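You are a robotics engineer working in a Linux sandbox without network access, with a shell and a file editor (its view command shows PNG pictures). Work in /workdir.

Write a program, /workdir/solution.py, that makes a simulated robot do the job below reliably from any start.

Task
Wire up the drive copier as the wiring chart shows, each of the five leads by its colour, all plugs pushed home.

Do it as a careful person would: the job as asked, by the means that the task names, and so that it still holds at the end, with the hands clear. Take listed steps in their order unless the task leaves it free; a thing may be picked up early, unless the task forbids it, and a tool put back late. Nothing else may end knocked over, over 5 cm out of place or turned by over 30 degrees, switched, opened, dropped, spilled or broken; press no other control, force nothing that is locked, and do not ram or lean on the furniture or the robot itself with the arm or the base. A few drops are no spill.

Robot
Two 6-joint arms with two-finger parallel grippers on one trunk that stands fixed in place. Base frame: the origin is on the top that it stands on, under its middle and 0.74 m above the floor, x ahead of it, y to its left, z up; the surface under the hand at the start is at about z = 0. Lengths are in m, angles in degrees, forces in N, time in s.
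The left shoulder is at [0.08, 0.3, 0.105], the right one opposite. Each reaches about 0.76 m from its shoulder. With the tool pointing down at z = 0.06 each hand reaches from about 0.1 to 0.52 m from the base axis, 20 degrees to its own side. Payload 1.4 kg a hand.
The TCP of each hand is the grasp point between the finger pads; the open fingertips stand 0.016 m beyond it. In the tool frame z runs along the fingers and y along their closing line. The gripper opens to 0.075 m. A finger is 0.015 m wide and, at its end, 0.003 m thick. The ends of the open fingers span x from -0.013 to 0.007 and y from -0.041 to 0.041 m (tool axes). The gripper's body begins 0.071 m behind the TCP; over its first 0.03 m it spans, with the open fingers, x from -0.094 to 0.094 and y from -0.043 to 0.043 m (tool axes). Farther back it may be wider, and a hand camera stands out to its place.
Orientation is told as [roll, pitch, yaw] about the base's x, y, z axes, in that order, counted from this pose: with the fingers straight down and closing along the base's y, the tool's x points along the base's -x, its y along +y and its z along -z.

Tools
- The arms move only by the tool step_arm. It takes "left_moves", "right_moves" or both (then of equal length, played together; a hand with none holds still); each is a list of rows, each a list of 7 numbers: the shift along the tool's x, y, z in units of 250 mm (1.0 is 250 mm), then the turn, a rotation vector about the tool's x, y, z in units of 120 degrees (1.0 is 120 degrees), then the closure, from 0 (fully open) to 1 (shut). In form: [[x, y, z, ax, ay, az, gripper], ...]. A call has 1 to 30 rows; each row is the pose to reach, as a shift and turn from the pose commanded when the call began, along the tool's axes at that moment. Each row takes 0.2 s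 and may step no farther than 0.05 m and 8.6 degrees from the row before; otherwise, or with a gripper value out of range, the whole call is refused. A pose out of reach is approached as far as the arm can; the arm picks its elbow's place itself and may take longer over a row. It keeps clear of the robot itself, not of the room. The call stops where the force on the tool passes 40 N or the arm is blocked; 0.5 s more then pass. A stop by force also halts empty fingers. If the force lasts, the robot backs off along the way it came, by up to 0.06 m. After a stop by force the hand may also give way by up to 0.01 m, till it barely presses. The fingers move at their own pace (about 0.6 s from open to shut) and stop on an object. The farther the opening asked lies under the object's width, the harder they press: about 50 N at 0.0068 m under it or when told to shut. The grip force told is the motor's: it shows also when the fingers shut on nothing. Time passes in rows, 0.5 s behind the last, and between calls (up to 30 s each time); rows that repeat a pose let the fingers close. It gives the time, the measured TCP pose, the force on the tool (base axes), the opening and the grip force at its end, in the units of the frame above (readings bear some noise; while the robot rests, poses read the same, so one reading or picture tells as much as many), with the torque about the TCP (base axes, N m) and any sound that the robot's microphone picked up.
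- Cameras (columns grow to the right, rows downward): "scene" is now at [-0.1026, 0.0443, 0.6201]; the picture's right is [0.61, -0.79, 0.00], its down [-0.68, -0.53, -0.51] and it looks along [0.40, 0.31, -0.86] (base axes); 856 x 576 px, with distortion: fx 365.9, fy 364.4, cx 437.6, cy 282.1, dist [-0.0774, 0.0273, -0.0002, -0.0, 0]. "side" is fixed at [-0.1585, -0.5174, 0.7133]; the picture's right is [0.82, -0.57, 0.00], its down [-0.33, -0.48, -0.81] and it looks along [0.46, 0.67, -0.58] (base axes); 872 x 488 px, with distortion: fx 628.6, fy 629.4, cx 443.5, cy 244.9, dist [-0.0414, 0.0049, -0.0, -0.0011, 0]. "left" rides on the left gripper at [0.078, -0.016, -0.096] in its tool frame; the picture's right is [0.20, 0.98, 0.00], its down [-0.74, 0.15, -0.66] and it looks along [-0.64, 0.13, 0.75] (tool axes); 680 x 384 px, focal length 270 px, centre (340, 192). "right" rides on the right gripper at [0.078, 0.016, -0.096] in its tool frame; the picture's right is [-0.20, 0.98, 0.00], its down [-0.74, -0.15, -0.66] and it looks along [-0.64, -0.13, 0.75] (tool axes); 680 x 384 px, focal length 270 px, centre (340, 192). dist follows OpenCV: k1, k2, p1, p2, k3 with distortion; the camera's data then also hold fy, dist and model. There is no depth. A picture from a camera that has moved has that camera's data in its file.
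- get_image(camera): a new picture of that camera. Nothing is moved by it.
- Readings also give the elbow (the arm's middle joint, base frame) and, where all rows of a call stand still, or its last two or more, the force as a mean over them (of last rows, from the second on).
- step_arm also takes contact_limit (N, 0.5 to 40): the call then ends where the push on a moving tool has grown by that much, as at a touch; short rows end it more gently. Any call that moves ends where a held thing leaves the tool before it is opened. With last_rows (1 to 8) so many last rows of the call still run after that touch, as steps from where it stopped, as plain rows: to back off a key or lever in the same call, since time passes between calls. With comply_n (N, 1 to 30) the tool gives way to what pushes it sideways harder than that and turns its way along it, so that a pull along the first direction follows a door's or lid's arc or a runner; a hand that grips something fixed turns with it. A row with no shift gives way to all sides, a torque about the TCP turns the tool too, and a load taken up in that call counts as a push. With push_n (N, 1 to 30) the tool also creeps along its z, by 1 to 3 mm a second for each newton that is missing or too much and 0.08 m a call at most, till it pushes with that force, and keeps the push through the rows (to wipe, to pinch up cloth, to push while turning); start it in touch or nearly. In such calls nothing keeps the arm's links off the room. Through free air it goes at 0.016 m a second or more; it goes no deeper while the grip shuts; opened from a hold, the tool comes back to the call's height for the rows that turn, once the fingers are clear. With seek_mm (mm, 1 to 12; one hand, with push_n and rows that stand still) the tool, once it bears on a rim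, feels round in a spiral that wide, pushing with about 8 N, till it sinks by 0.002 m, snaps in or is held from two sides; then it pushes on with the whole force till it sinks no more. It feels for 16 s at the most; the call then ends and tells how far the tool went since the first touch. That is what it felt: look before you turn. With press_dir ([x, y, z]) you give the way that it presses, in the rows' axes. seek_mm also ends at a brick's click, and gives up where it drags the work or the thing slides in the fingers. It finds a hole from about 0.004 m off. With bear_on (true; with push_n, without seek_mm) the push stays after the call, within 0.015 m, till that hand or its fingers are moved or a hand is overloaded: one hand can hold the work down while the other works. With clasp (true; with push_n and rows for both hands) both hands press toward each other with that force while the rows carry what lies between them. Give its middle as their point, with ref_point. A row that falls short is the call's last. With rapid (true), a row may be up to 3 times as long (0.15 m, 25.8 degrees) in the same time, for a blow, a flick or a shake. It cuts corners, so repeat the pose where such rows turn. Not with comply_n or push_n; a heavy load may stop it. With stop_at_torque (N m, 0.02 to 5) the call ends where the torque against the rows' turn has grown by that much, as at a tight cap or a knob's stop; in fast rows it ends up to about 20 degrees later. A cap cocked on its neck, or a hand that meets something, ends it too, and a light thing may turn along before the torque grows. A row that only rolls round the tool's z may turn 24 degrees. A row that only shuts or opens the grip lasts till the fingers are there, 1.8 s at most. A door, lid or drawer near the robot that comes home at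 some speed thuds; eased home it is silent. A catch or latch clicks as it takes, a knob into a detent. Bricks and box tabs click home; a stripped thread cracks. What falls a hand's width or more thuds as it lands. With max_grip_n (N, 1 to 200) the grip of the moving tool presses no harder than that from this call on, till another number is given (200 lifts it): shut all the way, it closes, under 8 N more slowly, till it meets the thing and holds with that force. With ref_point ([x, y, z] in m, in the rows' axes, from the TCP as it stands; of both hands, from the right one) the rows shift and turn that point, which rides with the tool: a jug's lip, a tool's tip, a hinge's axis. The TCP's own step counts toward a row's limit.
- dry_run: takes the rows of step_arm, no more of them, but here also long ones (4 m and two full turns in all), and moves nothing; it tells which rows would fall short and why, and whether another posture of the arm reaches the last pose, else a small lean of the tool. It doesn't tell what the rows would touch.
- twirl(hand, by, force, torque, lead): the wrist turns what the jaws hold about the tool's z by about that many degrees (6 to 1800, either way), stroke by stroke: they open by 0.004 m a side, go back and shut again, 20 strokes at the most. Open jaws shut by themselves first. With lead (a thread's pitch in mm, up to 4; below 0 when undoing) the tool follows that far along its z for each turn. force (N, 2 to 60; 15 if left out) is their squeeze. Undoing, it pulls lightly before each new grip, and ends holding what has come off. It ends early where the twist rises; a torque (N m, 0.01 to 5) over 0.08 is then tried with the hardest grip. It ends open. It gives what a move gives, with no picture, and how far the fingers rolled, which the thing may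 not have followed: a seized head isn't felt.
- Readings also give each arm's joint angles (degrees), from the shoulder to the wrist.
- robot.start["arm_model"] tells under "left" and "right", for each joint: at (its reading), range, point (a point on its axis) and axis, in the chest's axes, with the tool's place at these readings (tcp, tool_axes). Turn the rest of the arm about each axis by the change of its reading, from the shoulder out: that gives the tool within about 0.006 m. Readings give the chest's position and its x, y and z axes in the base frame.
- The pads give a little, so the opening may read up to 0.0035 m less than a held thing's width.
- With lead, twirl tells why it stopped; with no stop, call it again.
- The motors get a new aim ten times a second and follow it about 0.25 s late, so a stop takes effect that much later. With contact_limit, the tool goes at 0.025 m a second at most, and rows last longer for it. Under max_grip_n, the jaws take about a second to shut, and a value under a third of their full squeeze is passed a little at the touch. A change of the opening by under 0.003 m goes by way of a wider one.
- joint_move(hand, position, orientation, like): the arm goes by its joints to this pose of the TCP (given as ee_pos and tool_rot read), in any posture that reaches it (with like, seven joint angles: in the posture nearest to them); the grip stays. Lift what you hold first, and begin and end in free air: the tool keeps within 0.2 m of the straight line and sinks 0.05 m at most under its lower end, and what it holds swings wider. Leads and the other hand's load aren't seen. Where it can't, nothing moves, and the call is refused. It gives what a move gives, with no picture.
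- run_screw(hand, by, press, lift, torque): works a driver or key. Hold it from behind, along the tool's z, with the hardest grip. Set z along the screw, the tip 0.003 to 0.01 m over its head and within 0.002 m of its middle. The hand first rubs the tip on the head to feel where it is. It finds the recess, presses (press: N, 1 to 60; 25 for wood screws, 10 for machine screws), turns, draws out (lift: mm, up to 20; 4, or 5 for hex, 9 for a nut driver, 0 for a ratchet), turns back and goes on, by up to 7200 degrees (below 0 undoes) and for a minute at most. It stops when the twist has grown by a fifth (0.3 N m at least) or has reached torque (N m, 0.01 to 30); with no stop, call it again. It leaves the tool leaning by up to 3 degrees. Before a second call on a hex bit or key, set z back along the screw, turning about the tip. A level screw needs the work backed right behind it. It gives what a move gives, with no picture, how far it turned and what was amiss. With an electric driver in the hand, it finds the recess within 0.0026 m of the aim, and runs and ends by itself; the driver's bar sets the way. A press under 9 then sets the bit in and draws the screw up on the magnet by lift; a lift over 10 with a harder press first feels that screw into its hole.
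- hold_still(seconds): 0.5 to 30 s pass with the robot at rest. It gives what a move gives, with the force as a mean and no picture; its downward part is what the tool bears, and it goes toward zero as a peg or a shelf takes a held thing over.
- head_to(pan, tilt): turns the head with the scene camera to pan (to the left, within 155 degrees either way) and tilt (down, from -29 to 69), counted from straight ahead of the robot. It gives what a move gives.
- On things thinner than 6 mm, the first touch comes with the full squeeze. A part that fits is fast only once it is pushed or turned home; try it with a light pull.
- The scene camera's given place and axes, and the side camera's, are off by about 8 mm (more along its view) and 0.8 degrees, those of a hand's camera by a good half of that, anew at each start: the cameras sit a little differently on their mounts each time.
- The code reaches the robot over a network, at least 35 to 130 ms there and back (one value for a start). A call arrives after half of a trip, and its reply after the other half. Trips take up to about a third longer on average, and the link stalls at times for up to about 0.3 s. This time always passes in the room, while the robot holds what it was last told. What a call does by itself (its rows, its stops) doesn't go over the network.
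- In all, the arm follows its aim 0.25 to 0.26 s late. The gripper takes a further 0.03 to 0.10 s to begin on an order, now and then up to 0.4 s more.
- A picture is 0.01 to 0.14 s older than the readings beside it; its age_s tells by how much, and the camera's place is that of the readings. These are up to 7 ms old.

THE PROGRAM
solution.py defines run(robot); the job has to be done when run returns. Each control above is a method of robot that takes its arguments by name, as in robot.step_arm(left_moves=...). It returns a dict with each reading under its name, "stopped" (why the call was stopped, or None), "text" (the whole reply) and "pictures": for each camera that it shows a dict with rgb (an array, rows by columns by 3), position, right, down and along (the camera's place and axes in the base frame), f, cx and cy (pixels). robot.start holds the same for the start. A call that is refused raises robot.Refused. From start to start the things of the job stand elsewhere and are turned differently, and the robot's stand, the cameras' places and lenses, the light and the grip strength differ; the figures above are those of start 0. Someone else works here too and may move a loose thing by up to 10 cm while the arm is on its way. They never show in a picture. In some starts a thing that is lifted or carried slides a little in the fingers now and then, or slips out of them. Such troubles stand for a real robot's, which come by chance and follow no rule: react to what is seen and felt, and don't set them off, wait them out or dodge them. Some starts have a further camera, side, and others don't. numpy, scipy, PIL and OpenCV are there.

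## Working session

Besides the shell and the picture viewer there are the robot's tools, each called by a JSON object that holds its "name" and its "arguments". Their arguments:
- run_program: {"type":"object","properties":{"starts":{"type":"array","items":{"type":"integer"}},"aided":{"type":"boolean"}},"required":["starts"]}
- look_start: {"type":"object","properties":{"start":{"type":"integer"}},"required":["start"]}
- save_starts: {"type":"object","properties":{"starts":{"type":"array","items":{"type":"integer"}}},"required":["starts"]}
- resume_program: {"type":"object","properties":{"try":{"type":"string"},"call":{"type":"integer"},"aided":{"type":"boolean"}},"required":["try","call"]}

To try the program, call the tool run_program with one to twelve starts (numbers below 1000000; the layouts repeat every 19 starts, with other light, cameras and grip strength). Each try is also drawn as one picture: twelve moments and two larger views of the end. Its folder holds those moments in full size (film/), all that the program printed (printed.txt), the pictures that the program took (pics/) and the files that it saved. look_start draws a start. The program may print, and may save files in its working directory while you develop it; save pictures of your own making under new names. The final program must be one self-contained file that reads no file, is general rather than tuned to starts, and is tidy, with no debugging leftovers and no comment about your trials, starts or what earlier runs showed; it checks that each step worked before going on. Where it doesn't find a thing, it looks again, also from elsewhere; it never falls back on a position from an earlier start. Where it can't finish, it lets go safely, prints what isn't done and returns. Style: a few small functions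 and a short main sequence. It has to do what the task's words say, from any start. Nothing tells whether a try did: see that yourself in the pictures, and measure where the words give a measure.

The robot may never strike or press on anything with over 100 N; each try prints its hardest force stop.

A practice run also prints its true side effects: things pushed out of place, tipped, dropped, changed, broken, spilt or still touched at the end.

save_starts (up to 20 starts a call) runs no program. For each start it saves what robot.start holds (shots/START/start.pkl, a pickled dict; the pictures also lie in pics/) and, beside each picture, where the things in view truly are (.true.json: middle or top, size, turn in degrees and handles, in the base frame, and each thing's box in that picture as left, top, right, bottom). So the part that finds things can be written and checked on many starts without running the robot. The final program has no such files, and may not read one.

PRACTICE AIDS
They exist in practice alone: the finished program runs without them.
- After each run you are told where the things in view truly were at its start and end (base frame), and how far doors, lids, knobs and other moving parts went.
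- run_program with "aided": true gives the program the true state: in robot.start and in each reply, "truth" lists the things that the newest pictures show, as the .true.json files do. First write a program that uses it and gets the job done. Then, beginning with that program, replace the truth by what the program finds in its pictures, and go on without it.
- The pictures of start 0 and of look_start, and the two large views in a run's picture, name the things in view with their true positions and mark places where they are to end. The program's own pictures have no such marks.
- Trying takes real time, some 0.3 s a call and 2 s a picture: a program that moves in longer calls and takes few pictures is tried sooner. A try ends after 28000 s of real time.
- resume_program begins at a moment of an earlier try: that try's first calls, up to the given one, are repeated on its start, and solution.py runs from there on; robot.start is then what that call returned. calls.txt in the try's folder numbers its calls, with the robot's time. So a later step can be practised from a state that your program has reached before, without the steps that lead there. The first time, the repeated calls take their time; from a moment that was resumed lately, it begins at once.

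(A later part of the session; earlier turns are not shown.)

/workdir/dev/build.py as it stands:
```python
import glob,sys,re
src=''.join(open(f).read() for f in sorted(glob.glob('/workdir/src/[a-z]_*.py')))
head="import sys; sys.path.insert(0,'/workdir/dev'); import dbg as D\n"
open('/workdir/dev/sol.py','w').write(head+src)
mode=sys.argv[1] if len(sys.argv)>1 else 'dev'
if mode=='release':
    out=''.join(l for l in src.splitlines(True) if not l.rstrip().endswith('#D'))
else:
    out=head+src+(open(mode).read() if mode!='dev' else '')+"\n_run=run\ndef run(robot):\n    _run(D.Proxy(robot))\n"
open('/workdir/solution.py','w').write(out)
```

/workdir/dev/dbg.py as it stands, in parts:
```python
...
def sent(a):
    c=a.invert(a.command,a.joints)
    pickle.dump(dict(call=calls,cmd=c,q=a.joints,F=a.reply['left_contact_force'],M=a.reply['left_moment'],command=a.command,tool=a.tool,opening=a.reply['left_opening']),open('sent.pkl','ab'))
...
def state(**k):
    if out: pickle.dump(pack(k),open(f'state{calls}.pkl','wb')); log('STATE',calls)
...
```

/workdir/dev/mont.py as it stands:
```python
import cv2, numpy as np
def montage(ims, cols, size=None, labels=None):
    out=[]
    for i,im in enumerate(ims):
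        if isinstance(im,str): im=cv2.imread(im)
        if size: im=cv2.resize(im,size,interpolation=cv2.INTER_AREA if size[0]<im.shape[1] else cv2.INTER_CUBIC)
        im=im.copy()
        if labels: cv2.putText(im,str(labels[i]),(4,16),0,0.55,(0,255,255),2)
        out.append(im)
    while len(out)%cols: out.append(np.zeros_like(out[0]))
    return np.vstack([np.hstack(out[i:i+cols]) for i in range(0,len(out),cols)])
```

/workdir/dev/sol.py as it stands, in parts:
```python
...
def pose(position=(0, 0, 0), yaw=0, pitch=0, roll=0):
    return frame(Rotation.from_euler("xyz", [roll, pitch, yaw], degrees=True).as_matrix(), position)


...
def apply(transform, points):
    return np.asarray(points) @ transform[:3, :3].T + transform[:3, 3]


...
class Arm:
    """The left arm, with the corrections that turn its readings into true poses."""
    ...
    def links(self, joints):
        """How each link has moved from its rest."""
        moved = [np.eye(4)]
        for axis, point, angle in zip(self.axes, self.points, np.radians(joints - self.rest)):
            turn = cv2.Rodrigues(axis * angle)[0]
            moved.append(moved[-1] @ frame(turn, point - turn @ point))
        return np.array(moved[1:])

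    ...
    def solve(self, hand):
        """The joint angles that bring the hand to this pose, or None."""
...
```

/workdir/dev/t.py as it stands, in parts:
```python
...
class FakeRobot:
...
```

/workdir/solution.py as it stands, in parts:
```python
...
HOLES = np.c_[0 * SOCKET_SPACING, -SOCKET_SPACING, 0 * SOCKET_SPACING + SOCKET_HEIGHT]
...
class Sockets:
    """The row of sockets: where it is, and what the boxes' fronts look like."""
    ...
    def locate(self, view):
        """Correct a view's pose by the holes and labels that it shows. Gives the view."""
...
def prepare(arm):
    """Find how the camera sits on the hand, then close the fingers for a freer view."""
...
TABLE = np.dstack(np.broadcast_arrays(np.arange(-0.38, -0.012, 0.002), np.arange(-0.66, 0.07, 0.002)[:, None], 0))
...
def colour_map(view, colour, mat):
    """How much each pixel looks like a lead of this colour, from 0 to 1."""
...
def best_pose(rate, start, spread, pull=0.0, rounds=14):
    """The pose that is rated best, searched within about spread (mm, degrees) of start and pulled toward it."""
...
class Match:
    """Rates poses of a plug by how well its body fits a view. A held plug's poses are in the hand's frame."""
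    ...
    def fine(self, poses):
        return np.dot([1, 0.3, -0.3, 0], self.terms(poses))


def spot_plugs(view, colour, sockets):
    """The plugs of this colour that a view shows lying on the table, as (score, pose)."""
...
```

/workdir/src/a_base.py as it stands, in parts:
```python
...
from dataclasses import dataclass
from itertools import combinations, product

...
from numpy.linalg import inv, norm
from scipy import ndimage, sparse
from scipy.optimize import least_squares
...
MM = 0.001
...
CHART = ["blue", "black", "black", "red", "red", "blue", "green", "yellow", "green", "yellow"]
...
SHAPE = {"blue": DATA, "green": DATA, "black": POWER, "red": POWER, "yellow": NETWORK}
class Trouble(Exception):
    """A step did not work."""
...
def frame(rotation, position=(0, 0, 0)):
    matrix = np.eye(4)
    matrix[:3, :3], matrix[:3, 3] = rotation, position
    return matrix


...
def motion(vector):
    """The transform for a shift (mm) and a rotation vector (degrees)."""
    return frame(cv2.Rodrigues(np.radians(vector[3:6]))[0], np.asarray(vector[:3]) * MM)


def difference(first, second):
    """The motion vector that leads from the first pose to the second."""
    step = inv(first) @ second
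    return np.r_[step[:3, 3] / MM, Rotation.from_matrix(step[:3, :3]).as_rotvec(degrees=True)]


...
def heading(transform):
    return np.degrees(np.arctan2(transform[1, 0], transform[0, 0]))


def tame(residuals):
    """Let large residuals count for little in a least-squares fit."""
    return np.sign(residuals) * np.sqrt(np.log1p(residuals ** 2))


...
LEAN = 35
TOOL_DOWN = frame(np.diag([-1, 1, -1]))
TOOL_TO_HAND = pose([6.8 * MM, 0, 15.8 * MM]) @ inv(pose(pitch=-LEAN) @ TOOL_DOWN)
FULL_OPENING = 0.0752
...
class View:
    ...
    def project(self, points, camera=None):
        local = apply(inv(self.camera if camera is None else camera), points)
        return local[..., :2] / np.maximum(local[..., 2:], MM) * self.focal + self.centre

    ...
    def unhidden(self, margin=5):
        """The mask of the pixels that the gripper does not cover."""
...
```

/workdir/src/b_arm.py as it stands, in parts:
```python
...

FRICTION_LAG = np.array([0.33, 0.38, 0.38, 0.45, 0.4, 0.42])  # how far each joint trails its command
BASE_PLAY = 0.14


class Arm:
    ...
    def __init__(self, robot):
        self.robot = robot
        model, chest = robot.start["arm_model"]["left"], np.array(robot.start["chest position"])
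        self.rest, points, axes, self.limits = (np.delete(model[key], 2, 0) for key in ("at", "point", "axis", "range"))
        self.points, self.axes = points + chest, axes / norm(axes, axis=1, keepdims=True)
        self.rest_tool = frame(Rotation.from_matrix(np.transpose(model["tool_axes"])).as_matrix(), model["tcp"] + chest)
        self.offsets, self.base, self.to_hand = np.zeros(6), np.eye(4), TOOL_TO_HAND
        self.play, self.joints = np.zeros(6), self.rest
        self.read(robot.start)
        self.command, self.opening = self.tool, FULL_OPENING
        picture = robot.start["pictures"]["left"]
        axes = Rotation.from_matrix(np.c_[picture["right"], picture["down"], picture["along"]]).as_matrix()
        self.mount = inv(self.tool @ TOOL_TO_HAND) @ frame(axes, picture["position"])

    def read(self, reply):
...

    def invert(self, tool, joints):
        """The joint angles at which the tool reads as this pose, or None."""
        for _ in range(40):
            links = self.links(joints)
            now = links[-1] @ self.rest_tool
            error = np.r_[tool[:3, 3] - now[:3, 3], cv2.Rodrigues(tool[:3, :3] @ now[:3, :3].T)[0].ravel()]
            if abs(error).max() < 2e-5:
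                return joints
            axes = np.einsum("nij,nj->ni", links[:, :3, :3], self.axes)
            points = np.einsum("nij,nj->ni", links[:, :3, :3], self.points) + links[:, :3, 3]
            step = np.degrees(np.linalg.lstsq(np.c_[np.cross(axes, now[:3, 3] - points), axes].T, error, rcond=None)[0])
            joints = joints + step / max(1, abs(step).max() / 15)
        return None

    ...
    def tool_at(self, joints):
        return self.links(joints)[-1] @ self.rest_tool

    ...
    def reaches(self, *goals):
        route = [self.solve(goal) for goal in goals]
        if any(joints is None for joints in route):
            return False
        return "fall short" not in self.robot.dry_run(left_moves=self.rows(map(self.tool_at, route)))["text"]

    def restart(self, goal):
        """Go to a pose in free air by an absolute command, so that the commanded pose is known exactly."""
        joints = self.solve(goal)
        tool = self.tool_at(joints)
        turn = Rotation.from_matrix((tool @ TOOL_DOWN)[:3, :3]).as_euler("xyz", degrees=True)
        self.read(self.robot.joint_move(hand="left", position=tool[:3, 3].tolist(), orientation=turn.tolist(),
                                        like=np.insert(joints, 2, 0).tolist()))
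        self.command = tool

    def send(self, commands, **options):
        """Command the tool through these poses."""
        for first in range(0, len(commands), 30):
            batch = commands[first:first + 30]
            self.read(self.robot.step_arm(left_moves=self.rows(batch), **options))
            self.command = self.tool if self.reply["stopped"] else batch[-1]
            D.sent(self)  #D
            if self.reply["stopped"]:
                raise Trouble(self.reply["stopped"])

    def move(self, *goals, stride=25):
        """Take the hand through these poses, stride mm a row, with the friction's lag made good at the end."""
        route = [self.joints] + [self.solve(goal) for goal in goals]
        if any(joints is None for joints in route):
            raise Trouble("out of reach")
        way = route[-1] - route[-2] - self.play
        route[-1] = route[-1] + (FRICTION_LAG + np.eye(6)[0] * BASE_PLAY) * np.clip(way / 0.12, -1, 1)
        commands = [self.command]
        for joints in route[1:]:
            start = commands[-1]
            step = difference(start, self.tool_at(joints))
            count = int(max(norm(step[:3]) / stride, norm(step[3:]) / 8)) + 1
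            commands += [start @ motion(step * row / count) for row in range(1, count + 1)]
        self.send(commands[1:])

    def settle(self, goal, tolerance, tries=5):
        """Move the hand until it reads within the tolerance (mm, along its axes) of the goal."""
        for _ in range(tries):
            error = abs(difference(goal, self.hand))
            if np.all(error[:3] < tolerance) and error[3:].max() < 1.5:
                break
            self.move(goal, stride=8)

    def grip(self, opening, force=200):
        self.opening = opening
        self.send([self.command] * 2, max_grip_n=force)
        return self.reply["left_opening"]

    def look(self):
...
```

View /workdir/runs/014_start2/film.png

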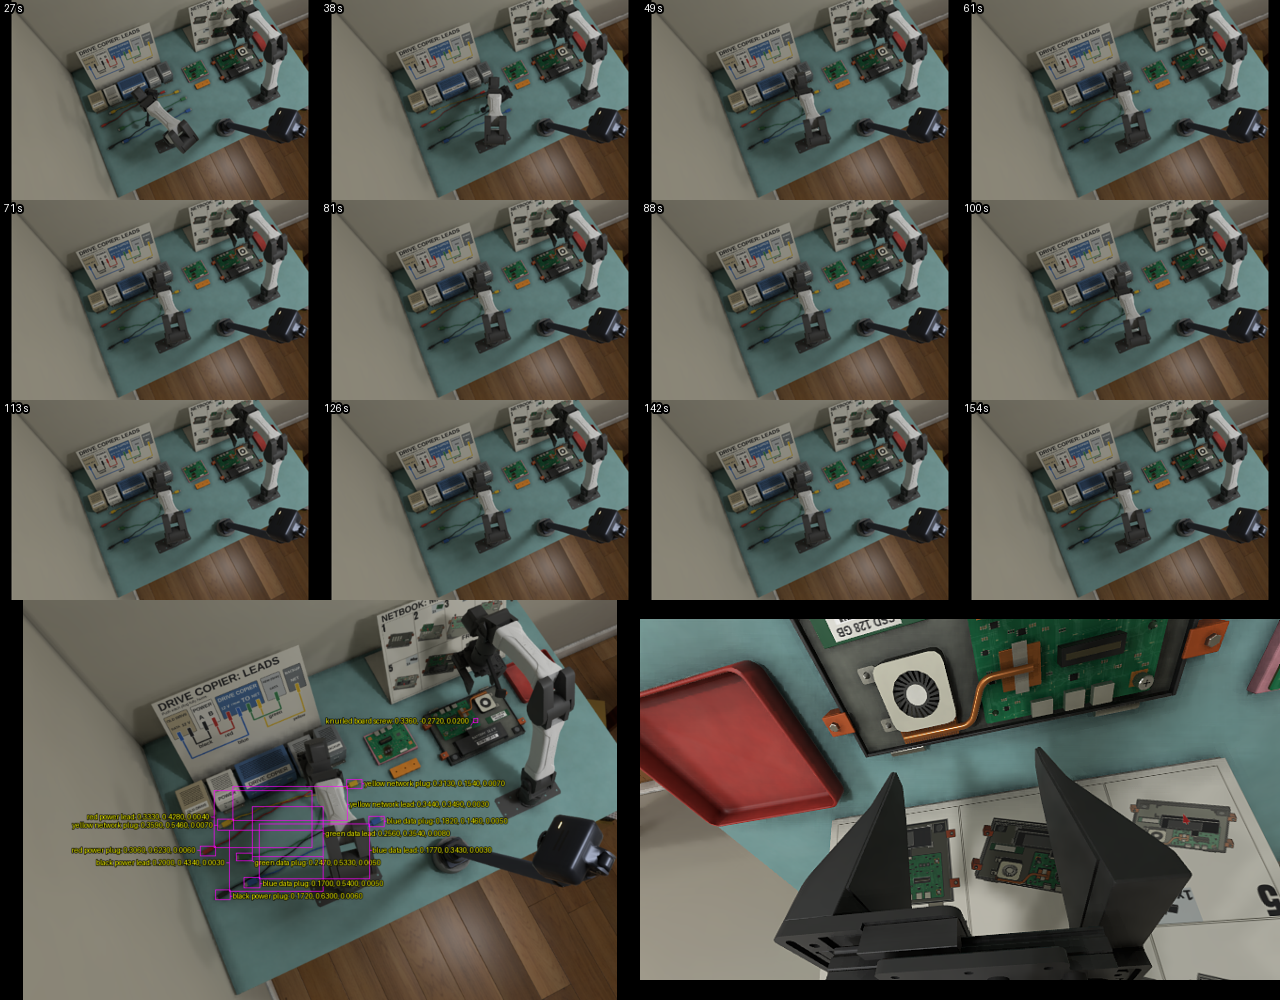

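```bash
cd /workdir && awk '/^def setmat/{f=1} f' runs/014_start2/solution.py; grep -v locate runs/014_start2/log.txt | cut -c1-200 | tail -42; cat dev/e8.py dev/sj.py
```

```text
def setmat(arm,sockets):
    c,seen=arm.look().sample(apply(sockets.row,TABLE)); sockets.mat=np.median(tints(c[seen]),0)
def run(robot):
    arm,sockets=restore(robot,'/workdir/runs/013_start2/state16.pkl')
    rng=np.random.default_rng(1)
    def go(c,n=3):
        st=difference(arm.command,fk(arm,c)); n=max(n,int(norm(st[3:])/6)+1); arm.send([arm.command@motion(st*s/n) for s in range(1,n+1)])
    for colour,idx,pick,lk in (('green',8,min,None),('red',3,max,[.27,.5,.11]),('yellow',9,min,[.3,.2,.11])):
        H0=pose([.006,0,SHAPE[colour][0,2]/2-.0028]); m=sockets.mouth(idx); tip=H0@pose([.023,0,0])
        if lk:
            arm.move(pose(lk,70 if pick is max else -70,25)); arm.look()
            take(arm,sockets,colour,pick)
            arm.move(m@pose([-.04,0,.03])@inv(tip),m@pose([-.012,0,0])@inv(tip))
        tip=aim(arm,sockets,colour,H0)
        off=lambda: difference(m,arm.hand@tip)
        D.state(arm=arm,sockets=sockets)
        per=np.degrees(jac(arm,arm.solve(m@inv(tip)),m[:3,3])@m[:3,0]/K)
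        for k in range(40):
            o=rng.uniform(-3,3,2)*MM*(1 if k<20 else .2)+[0,.002]
            arm.move(m@pose([-.015,*o])@inv(tip),stride=12); arm.move(m@pose([.002,*o])@inv(tip),stride=5); a=off()
            c=arm.invert(arm.command,arm.joints); go(c+per*6); b=off()
            D.log('PECK',colour,a[:3],b[:3],'IN' if b[0]>3.5 else '')
            if k>=20 and b[0]>3.5: break
            go(c-per*(5 if b[0]>3.5 else 0))
        aim(arm,sockets,colour,H0)
        for F in (8,10,11,12,13,14,15,16,0,-4,0):
            g=m@pose([min(off()[0]*MM,.012),0,0])
            go(arm.solve(g@inv(tip))+per*F)
            D.log('PUSH',F,off(),arm.reply['left_contact_force']); t2=aim(arm,sockets,colour,H0); D.log('   seen',difference(m,arm.hand@t2))
        arm.grip(SHAPE[colour][0,1]+.008); aim(arm,sockets,colour,H0)
        arm.move(pose([-.005,0,.03])@arm.hand,pose([-.03,0,.08])@arm.hand@pose([0,0,0],0,20)); arm.look(); D.log(D.tr(colour))

_run=run
def run(robot):
    _run(D.Proxy(robot))
[0s c1 v0] held [ 0.41 -0.06 -0.48  0.23  0.44  0.49] 0.8048 (247,533,5|-9,90,h10) (358,251,20|-91,90,h11)
[0s c1 v0] STATE 1
[47s c4 v0] PECK green [-1.1   0.76  1.19] [2.96 1.96 3.97] 
[52s c8 v0] PECK green [-1.82 -0.89  1.27] [3.02 0.16 4.56] 
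[57s c12 v0] PECK green [-0.63 -0.74 -1.29] [4.92 0.81 1.23] IN
[62s c16 v0] PECK green [-0.25  2.67 -0.95] [2.7  3.51 0.56] 
[67s c20 v0] PECK green [ 0.09  1.24 -4.37] [ 2.66  2.66 -2.92] 
[72s c24 v0] PECK green [-0.58  1.79  0.6 ] [2.99 3.05 3.18] 
[78s c28 v0] PECK green [ 0.08 -0.43  2.34] [2.92 0.4  4.37] 
[83s c32 v0] PECK green [-0.4  -0.92 -1.08] [5.05 0.55 1.4 ] IN
[88s c36 v0] PECK green [-1.31 -1.33 -0.5 ] [4.61 0.37 1.33] IN
[92s c40 v0] PECK green [-1.5  -1.09 -1.07] [5.13 0.43 0.98] IN
[97s c44 v0] PECK green [-1.35  1.63 -0.83] [2.86 3.13 1.45] 
[102s c48 v0] PECK green [-0.12  0.6   3.42] [3.08 1.68 6.09] 
[108s c52 v0] PECK green [-1.59  3.2   1.93] [2.75 4.79 4.85] 
[113s c56 v0] PECK green [-1.48 -0.53 -1.7 ] [4.99 1.07 1.33] IN
[118s c60 v0] PECK green [-1.46 -1.2   2.69] [ 2.96 -0.1   5.63] 
[123s c64 v0] PECK green [-0.75  0.29 -1.71] [5.06 1.2  1.18] IN
[128s c68 v0] PECK green [0.63 0.93 1.39] [3.26 2.13 2.77] 
[133s c72 v0] PECK green [-1.11  1.13  1.96] [3.13 1.93 4.85] 
[138s c76 v0] PECK green [-0.59 -2.24  0.11] [ 3.09 -2.22  2.8 ] 
[143s c80 v0] PECK green [-2.03 -0.64 -2.73] [5.   0.65 0.84] IN
[148s c84 v0] PECK green [-1.57 -0.06 -0.5 ] [4.95 0.79 2.02] IN
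[148s c85 v1] held [ 0.99 -0.03 -0.5  -0.61 -0.28  0.21] 0.7339 (247,533,5|-15,90,h10) (378,252,26|-91,90,h10)
[150s c86 v1] PUSH 8 [ 6.22  1.07  1.98 -0.04 -0.58  0.1 ] [-4.8, 0.5, -2.3]
[150s c87 v2] held [ 0.87 -0.01 -0.61 -0.84  0.49  0.29] 0.7131 (247,533,5|-16,90,h10) (379,252,26|-90,90,h10)
[150s c87 v2]    seen [ 4.3  -0.14  0.02 -1.43 -0.41 -0.28]
[151s c88 v2] PUSH 10 [ 7.77  1.05  1.98 -0.   -0.78  0.06] [-8.4, 0.1, -0.3]
[151s c89 v3] held [ 0.84 -0.03 -0.63 -1.25  0.51  0.29] 0.7095 (247,533,5|-16,90,h10) (380,252,26|-90,90,h10)
[151s c89 v3]    seen [ 5.45 -0.11  0.   -1.83 -0.59 -0.26]
[152s c90 v3] PUSH 11 [ 8.79  1.53  2.19  0.1  -0.84  0.13] [-11.6, -0.1, -1.4]
[152s c91 v4] held [ 0.92  0.01 -0.66 -0.94  0.49  0.35] 0.7009 (247,533,5|-16,90,h10) (381,252,26|-90,90,h10)
[152s c91 v4]    seen [ 6.21 -0.07 -0.03 -1.47 -0.67 -0.15]
[154s c92 v4] !! ['heard: snap', 'stops so far: 1', 'stopped in row 3 (left hand): the arm was blocked; the commanded pose is now the measured one']
from t import *
arm=Arm(FakeRobot(0))
def grav(q):
    L=arm.links(q); ax=np.einsum('nij,nj->ni',L[:,:3,:3],arm.axes); pt=np.einsum('nij,nj->ni',L[:,:3,:3],arm.points)+L[:,:3,3]
    p=apply(L[-1]@arm.rest_tool,[-.03,0,-.12]); return -np.cross(ax,p-pt)[:,2]
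for run in sorted(glob.glob('../runs/01[23]*')):
    S=D.sents(run); print(run,len(S))
    S=[(s['q']-p['q'],s['cmd']-s['q'],grav(s['q'])) for p,s in zip(S[1:],S[2:]) if s['cmd'] is not None and norm(s['F'])<3.5]
    mv,lag,g=map(np.array,zip(*S)); o=''
    for j in range(6):
        k=abs(mv[:,j])>.6; A=np.c_[np.sign(mv[k,j]),np.ones(k.sum())]
        if j in(1,2): A=np.c_[A,g[k,j]-.22]
        x=np.linalg.lstsq(A,lag[k,j],rcond=None)[0]; o+=' J%d %s %.2f'%(j+1,x,np.std(lag[k,j]-A@x))
    print(o)
from t import *
S=D.sents(rd(sys.argv[1])); a=int(sys.argv[2]) if len(sys.argv)>2 else 0; b=int(sys.argv[3]) if len(sys.argv)>3 else 1e9
for p,s in zip(S,S[1:]):
    if a<=s['call']<=b: print(s['call'],'moved',s['q']-p['q'],'lag',s['cmd']-s['q'],s['F'],s['M'])
```

```bash
cd /workdir/dev && cat > e10.py <<'E'
from t import *
arm=Arm(FakeRobot(0))
def wall(hand):
    q=arm.solve(hand)
    if q is None: return np.nan
    L=arm.links(q)[3]
    c=arm.points[4]+arm.axes[4]*((arm.points[5]-arm.points[4])@arm.axes[4])
    c,d=apply(L,c),L[:3,:3]@arm.axes[4]
    return (c[1]-.62+.087*d[1]+.031*np.sqrt(1-d[1]**2))*1e3
print((arm.points[5]-arm.points[4])@arm.axes[4])
for x in (.355,.38):
  for pitch in (-10,0,5):
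    print(x,pitch)
    for yaw in (0,2,4,8,15,25): print('  yaw',yaw,np.array([wall(pose([x,.62,.022],yaw,pitch,r)) for r in (0,2,3,4,5,6)]))
for y in (.6,.63,.65,.67):
    print(y,np.array([wall(pose([x,y,.003],yaw)) for x in (.15,.35) for yaw in (30,45,60,75,90,110)]))
E
python3 e10.py; grep -v locate ../runs/015_start2/log.txt | cut -c1-250
```

```text
-0.039522500649875135
0.355 -10
  yaw 0 [85.54 78.39 74.8  71.2  67.59 63.97]
  yaw 2 [81.63 74.46 70.86 67.25 63.63 60.  ]
  yaw 4 [77.72 70.53 66.92 63.3  59.69 56.06]
  yaw 8 [69.87 62.69 59.1  55.49 51.89 48.28]
  yaw 15 [56.29 49.26 45.74 42.22 38.7  35.18]
  yaw 25 [37.78 31.19 27.9  24.61 21.33 18.06]
0.355 0
  yaw 0 [85.69 78.72 75.22 71.72 68.2  64.68]
  yaw 2 [83.11 76.12 72.61 69.09 65.57 62.04]
  yaw 4 [80.51 73.51 70.   66.48 62.95 59.42]
  yaw 8 [75.33 68.34 64.83 61.32 57.8  54.28]
  yaw 15 [66.34 59.47 56.03 52.58 49.13 45.68]
  yaw 25 [54.02 47.55 44.31 41.07 37.82 34.58]
0.355 5
  yaw 0 [85.51 78.61 75.15 71.68 68.2  64.72]
  yaw 2 [83.59 76.67 73.19 69.71 66.23 62.73]
  yaw 4 [81.65 74.73 71.25 67.76 64.27 60.78]
  yaw 8 [77.79 70.88 67.41 63.93 60.45 56.96]
  yaw 15 [71.1  64.3  60.89 57.48 54.06 50.64]
  yaw 25 [61.93 55.51 52.29 49.07 45.85 42.63]
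0.38 -10
  yaw 0 [83.37 76.17 72.55 68.93 65.3  61.67]
  yaw 2 [79.43 72.22 68.59 64.97 61.33 57.7 ]
  yaw 4 [75.49 68.27 64.65 61.02 57.39 53.76]
  yaw 8 [67.62 60.43 56.83 53.23 49.62 46.01]
  yaw 15 [54.07 47.05 43.54 40.03 36.52 33.01]
  yaw 25 [35.68 29.13 25.86 22.59 19.33 16.07]
0.38 0
  yaw 0 [83.82 76.81 73.28 69.76 66.22 62.68]
  yaw 2 [81.22 74.18 70.66 67.12 63.58 60.04]
  yaw 4 [78.61 71.57 68.04 64.5  60.96 57.42]
  yaw 8 [73.4  66.38 62.86 59.34 55.81 52.29]
  yaw 15 [64.4  57.52 54.08 50.63 47.18 43.73]
  yaw 25 [52.12 45.66 42.42 39.18 35.95 32.71]
0.38 5
  yaw 0 [83.74 76.8  73.31 69.82 66.33 62.82]
  yaw 2 [81.8  74.84 71.35 67.85 64.35 60.84]
  yaw 4 [79.86 72.89 69.4  65.9  62.4  58.89]
  yaw 8 [75.98 69.03 65.55 62.06 58.57 55.08]
  yaw 15 [69.27 62.46 59.05 55.63 52.21 48.78]
  yaw 25 [60.12 53.7  50.49 47.27 44.05 40.83]
0.6 [40.68 26.03 14.18  6.77  4.59  9.79 27.3  12.03  0.83 -5.63 -7.13 -2.08]
0.63 [70.75 56.23 44.47 37.1  34.94 40.15 59.22 43.99 32.81 26.41 25.01 30.31]
0.65 [90.78 76.33 64.62 57.28 55.12 60.33 80.32 65.11 53.94 47.55 46.2  51.63]
0.67 [110.81  96.41  84.75  77.42  75.27  80.46 101.29  86.1   74.93  68.54  67.22  72.77]
[39s c9 v-1] !! ['the left forearm leant on something, up to 7 N']
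[39s c10 v0] -0.025 0.001 [-90.57  -3.65 200.71] [0.57 0.72 0.39] [-2.4, -4.1, -0.6] [-28.4   -6.4   23.07  -0.42   0.4   -0.07]
[42s c12 v0] !! ['the left forearm leant on something, up to 7 N']
[48s c20 v0] !! ['the left forearm leant on something, up to 7 N']
[48s c21 v1] -0.05 -0.002 [-115.49   -5.92  217.62] [0.54 0.76 0.37] [-0.9, -4.1, 0.7] [-52.46  -8.35  40.48  -0.37   0.11  -0.13]
[50s c23 v1] !! ['the left forearm leant on something, up to 7 N']
[61s c34 v1] !! ['the left forearm leant on something, up to 13 N']
[61s c35 v2] -0.06 0.002 [-11.19  -1.88 273.77] [ 0.72  0.69 -0.01] [-6.1, -7.2, -2.5] [-62.14  -5.12  93.02  -0.33  35.47  -0.5 ]
[62s c37 v2] !! ['the left forearm leant on something, up to 12 N']
[71s c45 v2] !! ['the left forearm leant on something, up to 9 N']
[71s c46 v3] -0.25 0.008 [-250.39  -13.7   246.56] [0.25 0.91 0.32] [-1.4, -5.2, -1.3] [-250.83   -1.18   58.79  -12.29   12.79   89.08]
[73s c48 v3] !! ['the left forearm leant on something, up to 9 N']
```

```bash
cd /workdir && python3 - <<'E'
import re
p='src/a_base.py'; s=open(p).read()
s=s.replace("from itertools import combinations, product","from itertools import product").replace("from scipy import ndimage, sparse","from scipy import ndimage")
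s=s.replace('''def tame(''','''def angles(transform):
    """Yaw, pitch and roll."""
    return Rotation.from_matrix(transform[:3, :3]).as_euler("xyz", degrees=True)[::-1]


def raised(transform, height):
    return pose([0, 0, height]) @ transform


def tame(''')
open(p,'w').write(s)
p='src/b_arm.py'; s=open(p).read()
s=s.replace("FRICTION_LAG = np.array([0.33, 0.38, 0.38, 0.45, 0.4, 0.42])  # how far each joint trails its command","FRICTION_LAG = np.array([0.3, 0.35, 0.55, 0.38, 0.38, 0.3])  # about how far each joint trails its command")
s=s.replace("        self.play, self.joints = np.zeros(6), self.rest\n","        self.play, self.joints, self.lag, self.sag = np.zeros(6), self.rest, FRICTION_LAG.copy(), np.zeros(6)\n")
s=s.replace("self.command, self.opening = self.tool, FULL_OPENING","self.command, self.in_step, self.opening = self.tool, False, FULL_OPENING")
s=s.replace('''        turn = Rotation.from_matrix((tool @ TOOL_DOWN)[:3, :3]).as_euler("xyz", degrees=True)
        self.read(self.robot.joint_move(hand="left", position=tool[:3, 3].tolist(), orientation=turn.tolist(),
                                        like=np.insert(joints, 2, 0).tolist()))
        self.command = tool
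''','''        self.read(self.robot.joint_move(hand="left", position=tool[:3, 3].tolist(), like=np.insert(joints, 2, 0).tolist(),
                                        orientation=angles(tool @ TOOL_DOWN)[::-1].tolist()))
        self.command, self.in_step = tool, True
''')
s=s.replace('''            self.command = self.tool if self.reply["stopped"] else batch[-1]
            D.sent(self)  #D
            if self.reply["stopped"]:
                raise''','''            self.command = batch[-1]
            D.sent(self)  #D
            if self.reply["stopped"]:
                self.command, self.in_step = self.tool, False
                raise''')
a=s.index("    def move(self"); b=s.index("    def settle(")
s=s[:a]+'''    def follow(self, route, stride):
        """Command the joints through these angles, the tool going stride mm a row."""
        commands = [self.command]
        for joints in route:
            start = commands[-1]
            step = difference(start, self.tool_at(joints))
            count = int(max(norm(step[:3]) / stride, norm(step[3:]) / 8)) + 1
            commands += [start @ motion(step * row / count) for row in range(1, count + 1)]
        self.send(commands[1:])

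    def move(self, *goals, stride=25):
        """Take the hand through these poses. The joints' lag and sag are made good, and learned from what is left."""
        route = [self.joints + self.play] + [self.solve(goal) for goal in goals]
        if any(joints is None for joints in route):
            raise Trouble("out of reach")
        way = route[-1] - route[-2]
        sense = np.clip(way / 0.12, -1, 1)
        self.follow(route[1:-1] + [route[-1] + self.sag + (self.lag + np.eye(6)[0] * BASE_PLAY) * sense], stride)
        left = np.clip(route[-1] - self.joints - self.play, -0.4, 0.4) * (abs(way) > 0.6) * self.in_step
        self.lag += 0.05 * left * sense
        self.sag += 0.1 * left

    def press(self, goal, point, push, forces):
        """Hold the hand at a pose, and spring the joints so that they push at a point with one force after another."""
        joints = self.solve(goal)
        if joints is None:
            raise Trouble("out of reach")
        axes, points = self.hinges(self.base @ self.links(joints + self.offsets))
        spring = np.degrees(np.cross(axes, point - points) @ push / STIFFNESS)
        self.follow([joints + self.sag + spring * force for force in forces], stride=25)

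'''+s[b:]
s=s.replace('''            axes = np.einsum("nij,nj->ni", links[:, :3, :3], self.axes)
            points = np.einsum("nij,nj->ni", links[:, :3, :3], self.points) + links[:, :3, 3]
''','''            axes, points = self.hinges(links)
''')
s=s.replace('''    def invert(self''','''    def hinges(self, links):
        """Each joint's axis, and a point on it."""
        axes, points = (np.einsum("nij,nj->ni", links[:, :3, :3], each) for each in (self.axes, self.points))
        return axes, points + links[:, :3, 3]

    def invert(self''')
s=s.replace("BASE_PLAY = 0.14\n","BASE_PLAY = 0.14\nSTIFFNESS = np.array([80, 80, 80, 10, 10, 10])  # N m per radian\n")
open(p,'w').write(s)
E
cat > src/e_motion.py <<'E'
# ---------------------------------------------------------------- moving about

WALL = 0.074  # the room between the first socket and the wall
LANE = -0.11  # the free way along the row, between the boxes and the arm's base
BOX_HEIGHT = 0.075
HOVER = 0.045
# The corners of the fingers, the gripper's body and the camera, in the hand's frame.
GRIPPER = apply(inv(TOOL_TO_HAND), MM * np.array([
    *product((0,), (-16, 16), (10,)), *product((7,), (-31, 31), (-38,)),
    *product((-30, 30), (-43, 43), (-71,)), *product((60, 96), (-41, 9), (-80, -115))]))


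def past_wall(arm, sockets, hand):
    """How far the wrist's housing or the gripper would stand beyond the wall."""
    joints = arm.solve(hand)
    if joints is None:
        return np.inf
    axes, points = arm.hinges(inv(sockets.row) @ arm.base @ arm.links(joints + arm.offsets))
    housing = points[4, 1] + 0.0475 * axes[4, 1] + 0.031 * np.sqrt(1 - axes[4, 1] ** 2)
    return max(housing, apply(inv(sockets.row) @ hand, GRIPPER)[:, 1].max()) - WALL


def is_clear(arm, sockets, hand):
    x, y, z = apply(inv(sockets.row) @ hand, GRIPPER).T
    in_boxes = (x > -2 * MM) & (z < BOX_HEIGHT) & (y > HOLES[-1, 1] - 0.05)
    return not in_boxes.any() and past_wall(arm, sockets, hand) <= 0


def coordinates(arm, hand):
    """Position, yaw, pitch and roll, with the yaw as near to the arm's bearing as can be."""
    bearing = np.degrees(np.arctan2(*(hand[:3, 3] - arm.points[0])[1::-1]))
    yaw, pitch, roll = angles(hand)
    return np.r_[hand[:3, 3], (yaw - bearing + 180) % 360 - 180 + bearing, pitch, roll]


def travel(arm, sockets, goal):
    """Take the hand up, along the lane and down to a pose."""
    first, last = (coordinates(arm, raised(hand, max(0, HOVER - hand[2, 3]))) for hand in (arm.hand, goal))
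    distance = norm(last[:2] - first[:2])
    route = []
    for share in np.linspace(0, 1, 2 + int(max(distance / 0.045, abs(last[3] - first[3]) / 15))):
        here = first + share * (last - first)
        swerve = min(1, 4 * share, 4 - 4 * share) * np.clip(distance / 0.1 - 0.7, 0, 1)
        here[:3] += sockets.row[:3, 0] * swerve * (LANE - apply(inv(sockets.row), here[:3])[0])
        excess = past_wall(arm, sockets, pose(here[:3], *here[3:]))
        if excess < np.inf:
            route.append(pose(here[:3] - sockets.row[:3, 1] * max(0, excess + 0.05 * min(share, 1 - share)), *here[3:]))
    if route and not arm.in_step:
        arm.move(route[0])
        arm.restart(raised(route[0], 0.01))
    arm.move(*route, goal)


E
cat > src/f_pick.py <<'E'
# ---------------------------------------------------------------- taking a plug

# Where the hand goes to look over the table: x, y and yaw.
LOOKOUTS = [(0.22, 0.36, 80), (0.22, 0.34, 0), (0.29, 0.2, -75), (0.2, 0.22, -85),
            (0.27, 0.25, -20), (0.25, 0.46, 10), (0.29, 0.54, 70), (0.17, 0.5, 85)]
GRIP_BACK = 6 * MM  # the fingertips hold a plug this far behind the middle of its body
GRIP_HEIGHT = 3.3 * MM


def loose_plugs(view, colour, sockets):
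    found = spot_plugs(view, colour, sockets)
    D.log("spot", colour, [(round(float(s), 2), *(apply(inv(sockets.row), p[:3, 3])[:2] * 1e3 + [400, 620]).round().tolist(), round(heading(p))) for s, p in found if s > 1.3])  #D
    return [plug for score, plug in sorted(found, key=lambda each: -each[0]) if score > 1.8][:2]


def look_out(arm, sockets, lookout):
    x, y, yaw = lookout
    travel(arm, sockets, pose([x, y, 0.11], yaw, LEAN))
    return sockets.locate(arm.look())


def find_plug(arm, sockets, colour, place):
    """Look over the table, first near a place, for a loose plug of this colour."""
    arm.opening = 2 * MM
    for lookout in sorted(LOOKOUTS, key=lambda each: norm(apply(pose([*each[:2], 0], each[2]), [0.04, 0, 0]) - place)):
        plugs = loose_plugs(look_out(arm, sockets, lookout), colour, sockets)
        if plugs:
            return min(plugs, key=lambda plug: norm(plug[:3, 3] - place))
    raise Trouble(f"no loose {colour} plug is in sight")


def plan_grasp(arm, sockets, plug):
    """The hand's pose on a plug: leaning and from behind, as the sockets need it, or else in any way that has room."""
    spot = pose([*plug[:2, 3], GRIP_HEIGHT], heading(plug)) @ pose([-GRIP_BACK, 0, 0])
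    for flip, pitch, turn in product((0, 180), (0, 18, 35, 50), (0, 10, -10, 20, -20)):
        hand = spot @ pose(yaw=flip + turn) @ pose([-pitch / 7 * MM, 0, 0], pitch=pitch)
        if is_clear(arm, sockets, hand) and arm.reaches(raised(hand, HOVER), hand):
            D.log("grasp", flip, pitch, turn)  #D
            return hand, turn
    raise Trouble("the plug is out of reach")


def pick(arm, sockets, colour, plug):
    """Grasp a loose plug. Gives its pose in the hand's frame."""
    width = SHAPE[colour][0, 1]
    for _ in range(4):
        hand, turn = plan_grasp(arm, sockets, plug)
        arm.opening = width + (7 + abs(turn) / 4) * MM
        travel(arm, sockets, raised(hand, HOVER))
        plugs = loose_plugs(sockets.locate(arm.look()), colour, sockets)
        if not plugs:
            raise Trouble("the plug is no longer there")
        expected, plug = plug, min(plugs, key=lambda each: norm(each[:3, 3] - plug[:3, 3]))
        if abs(difference(expected, plug)).max() < 15:
            break
    hand, _ = plan_grasp(arm, sockets, plug)
    arm.move(raised(hand, 0.02), hand, stride=12)
    arm.settle(hand, [1.5, 1.5, 0.7])
    D.log("at", difference(hand, arm.hand), D.tr(colour))  #D
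    arm.grip(0)
    opening = arm.grip(0)
    D.log("gripped", (opening - width) * 1e3)  #D
    if not -4 * MM < opening - width < 1 * MM:
        arm.look()  #D
        raise Trouble("the fingers did not close on the plug alone")
    held = inv(arm.hand) @ plug @ pose(yaw=turn)
    held[1, 3] = 0
    return held


def release(arm, colour):
    arm.grip(SHAPE[colour][0, 1] + 8 * MM)
    arm.move(raised(arm.hand, 0.03), stride=12)


def set_down(arm, sockets, colour, held):
    """Lay the held plug on a free spot of the mat where it can be grasped from behind. Gives its pose there."""
    along = np.clip(apply(inv(sockets.row), arm.hand[:3, 3])[1], -0.45, -0.08)
    start = apply(sockets.row, [LANE - 0.02, along, SHAPE[colour][0, 2] / 2 + MM])
    yaws = sorted(range(-90, 91, 15), key=lambda yaw: abs(yaw - heading(arm.hand @ held) / 2))
    yaw = next((yaw for yaw in yaws if is_clear(arm, sockets, pose(start, yaw) @ inv(held))), None)
    if yaw is None:
        raise Trouble("there is no room to lay the plug down")
    travel(arm, sockets, raised(pose(start, yaw) @ inv(held), HOVER))
    view = arm.look()
    places = apply(sockets.row, TABLE)
    bare = Match.read(colour_map(view, "mat", sockets.mat) * view.unhidden(), np.float32(view.project(places)))
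    away = norm(places - start, axis=2)
    merit = np.minimum(ndimage.distance_transform_edt(bare > 0.3, 2 * MM), 0.028) - away / 5 - (away > 0.05)
    plug = pose([*places[np.unravel_index(merit.argmax(), merit.shape)][:2], start[2]], yaw)
    D.log("set down", plug[:3, 3] * 1e3, yaw, merit.max())  #D
    travel(arm, sockets, plug @ inv(held))
    release(arm, colour)
    return plug


def check_hold(view, colour, sockets, held):
    """The pose that the plug now has in the fingers."""
    match = Match(view, colour, sockets.mat, held=True)
    seen = best_pose(match.fine, held, [2, 0.3, 1.5, 3, 2, 0.5], pull=0.004)
    D.log("held", difference(held, seen), match.fine(seen[None])[0], D.tr(colour))  #D
    if match.fine(seen[None])[0] < 0.5:
        raise Trouble("the plug has slipped")
    return seen


def take(arm, sockets, colour, plug):
    """Grasp a plug so that it can be plugged in, moving it first if need be. Gives its pose in the hand's frame."""
    for _ in range(3):
        held = pick(arm, sockets, colour, plug)
        if abs(angles(held)).max() < 8:
            return held
        plug = set_down(arm, sockets, colour, held)
    raise Trouble("the plug cannot be grasped from behind")


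E
cat > src/g_insert.py <<'E'
# ---------------------------------------------------------------- plugging in

STANDOFF = 13 * MM


def sight_nose(arm, sockets, colour, held):
    """The pose of the held plug's tip, counted from the hand's pose as it reads."""
    view = sockets.locate(arm.look())
    body, nose = SHAPE[colour][:, 0]
    return inv(arm.hand) @ view.hand @ check_hold(view, colour, sockets, held) @ pose([body / 2 + nose, 0, 0])


def enter(arm, sockets, colour, held, mouth):
    """Set the plug's tip into a socket's mouth. Gives the tip's pose from the hand, as seen with no load on it."""
    aim = np.zeros(3)
    for attempt in range(14):
        if attempt % 2 == 0:
            nose = sight_nose(arm, sockets, colour, held)
            nose[:3, :3] = motion(difference(np.eye(4), nose) / 2)[:3, :3]
        back, front = (mouth @ pose(aim - [gap, 0, 0]) @ inv(nose) for gap in (STANDOFF, 0))
        arm.move(back, front, stride=5)
        miss = difference(mouth, arm.hand @ nose)[:3]
        aim -= 0.5 * np.clip(miss, -4, 4) * [0, MM, MM]
        D.log("approach", miss, aim * 1e3)  #D
        if norm(miss[1:]) < 1.6:
            arm.press(mouth @ inv(nose), mouth[:3, 3], mouth[:3, 0], [3, 6, 9])
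            seen = difference(mouth, arm.hand @ sight_nose(arm, sockets, colour, held))
            D.log("pressed", difference(mouth, arm.hand @ nose)[:3], "seen", seen)  #D
            if seen[0] - 1.5 * norm(seen[1:3]) > 1:
                return nose
        arm.move(back, stride=12)
    raise Trouble("the plug does not find its socket")


def push_home(arm, sockets, colour, held, mouth, nose):
    depth = SHAPE[colour][1, 0]
    home = mouth @ pose([depth, 0, 0]) @ inv(nose)
    for force in (16, 21, 26):
        try:
            arm.press(home, mouth[:3, 3], mouth[:3, 0], [*np.linspace(8, force, 5), force, force / 2, 3, 1])
        except Trouble as stop:
            if "blocked" not in str(stop):
                raise
        snapped = "snap" in arm.reply["text"]
        seen = difference(mouth, arm.hand @ sight_nose(arm, sockets, colour, held))
        D.log("pushed", force, snapped, difference(mouth, arm.hand @ nose)[:3], "seen", seen)  #D
        if snapped:
            return
    raise Trouble("the plug does not go home")


def plug_in(arm, sockets, index, held):
    colour = CHART[index]
    body, nose = SHAPE[colour][:, 0]
    standoff = inv(held @ pose([body / 2 + nose + STANDOFF, 0, 0]))
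    mouths = [sockets.mouth(index) @ pose(yaw=tilt / 2, roll=tilt) for tilt in np.arange(0, 5.1, 0.5)]
    mouth = next((mouth for mouth in mouths if past_wall(arm, sockets, mouth @ standoff) < -MM), mouths[-1])
    travel(arm, sockets, mouth @ standoff)
    D.state(arm=arm, sockets=sockets, held=held, index=index)  #D
    push_home(arm, sockets, colour, held, mouth, enter(arm, sockets, colour, held, mouth))
    release(arm, colour)


E
cat > src/z_main.py <<'E'
# ---------------------------------------------------------------- the job

def survey(arm, sockets):
    """Where the loose plugs of each colour lie."""
    places = {colour: [] for colour in SHAPE}
    for lookout in LOOKOUTS[:4]:
        view = look_out(arm, sockets, lookout)
        for colour, known in places.items():
            known += [plug[:3, 3] for plug in loose_plugs(view, colour, sockets)]
    return places


def run(robot):
    arm = Arm(robot)
    prepare(arm)
    sockets = Sockets(arm)
    for index in (7, 9, 4, 3, 8, 6, 2, 1, 5, 0):
        colour = CHART[index]
        D.log("=========", index, colour, arm.lag, arm.sag)  #D
        D.state(arm=arm, sockets=sockets)  #D
        place = [0.28, 0.56 if index == CHART.index(colour) else 0.17, 0]
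        for _ in range(3):
            try:
                plug_in(arm, sockets, index, take(arm, sockets, colour, find_plug(arm, sockets, colour, place)))
                break
            except Trouble as trouble:
                D.log("TROUBLE", trouble)  #D
                release(arm, colour)
    look_out(arm, sockets, LOOKOUTS[1])
E
python3 dev/build.py dev; python3 -c "import ast;ast.parse(open('/workdir/solution.py').read())"
```

```text
(no output)
```

{"name": "run_program", "arguments": {"starts": [2], "aided": true}}

```text
start 2: the program ran to its end; ended at 311 s after 247 calls; force stops 1, the hardest at 40 N; side effects: none; picture: runs/016_start2/film.png
truly, at the start (base frame, m): yellow network lead middle [0.344, 0.349, 0.003]; yellow network plug middle [0.359, 0.546, 0.007], turned 4.0 degrees; yellow network plug middle [0.313, 0.155, 0.007], turned 177.0 degrees; red power lead middle [0.333, 0.428, 0.004]; red power plug middle [0.306, 0.623, 0.006], turned 5.0 degrees; red power plug middle [0.346, 0.232, 0.006], turned -180.0 degrees; green data lead middle [0.251, 0.337, 0.003]; green data plug middle [0.246, 0.533, 0.005], turned 2.0 degrees; green data plug middle [0.258, 0.14, 0.005], turned -178.0 degrees; black power lead middle [0.2, 0.434, 0.003]; black power plug middle [0.172, 0.63, 0.006], turned 8.0 degrees; black power plug middle [0.228, 0.239, 0.006], turned -172.0 degrees; blue data lead middle [0.177, 0.343, 0.003]; blue data plug middle [0.17, 0.54, 0.005], turned 2.0 degrees; blue data plug middle [0.182, 0.146, 0.005], turned -178.0 degrees; knurled board screw middle [0.336, -0.272, 0.02], turned -90.0 degrees
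truly, at the end (base frame, m): yellow network lead middle [0.303, 0.279, 0.012]; yellow network plug middle [0.388, 0.321, 0.026], turned -90.0 degrees; yellow network plug middle [0.388, 0.171, 0.026], turned -90.0 degrees; red power lead middle [0.28, 0.466, 0.013]; red power plug middle [0.385, 0.489, 0.026], turned -114.0 degrees; red power plug middle [0.385, 0.435, 0.026], turned 77.0 degrees; green data lead middle [0.281, 0.301, 0.014]; green data plug middle [0.385, 0.359, 0.026], turned -90.0 degrees; green data plug middle [0.385, 0.252, 0.026], turned -90.0 degrees; black power lead middle [0.227, 0.529, 0.009]; black power plug middle [0.171, 0.666, 0.006], turned -4.0 degrees; black power plug middle [0.385, 0.525, 0.026], turned -90.0 degrees; blue data lead middle [0.294, 0.506, 0.018]; blue data plug middle [0.385, 0.619, 0.026], turned -89.0 degrees; blue data plug middle [0.385, 0.397, 0.026], turned -90.0 degrees; knurled board screw middle [0.336, -0.272, 0.02], turned -90.0 degrees
```

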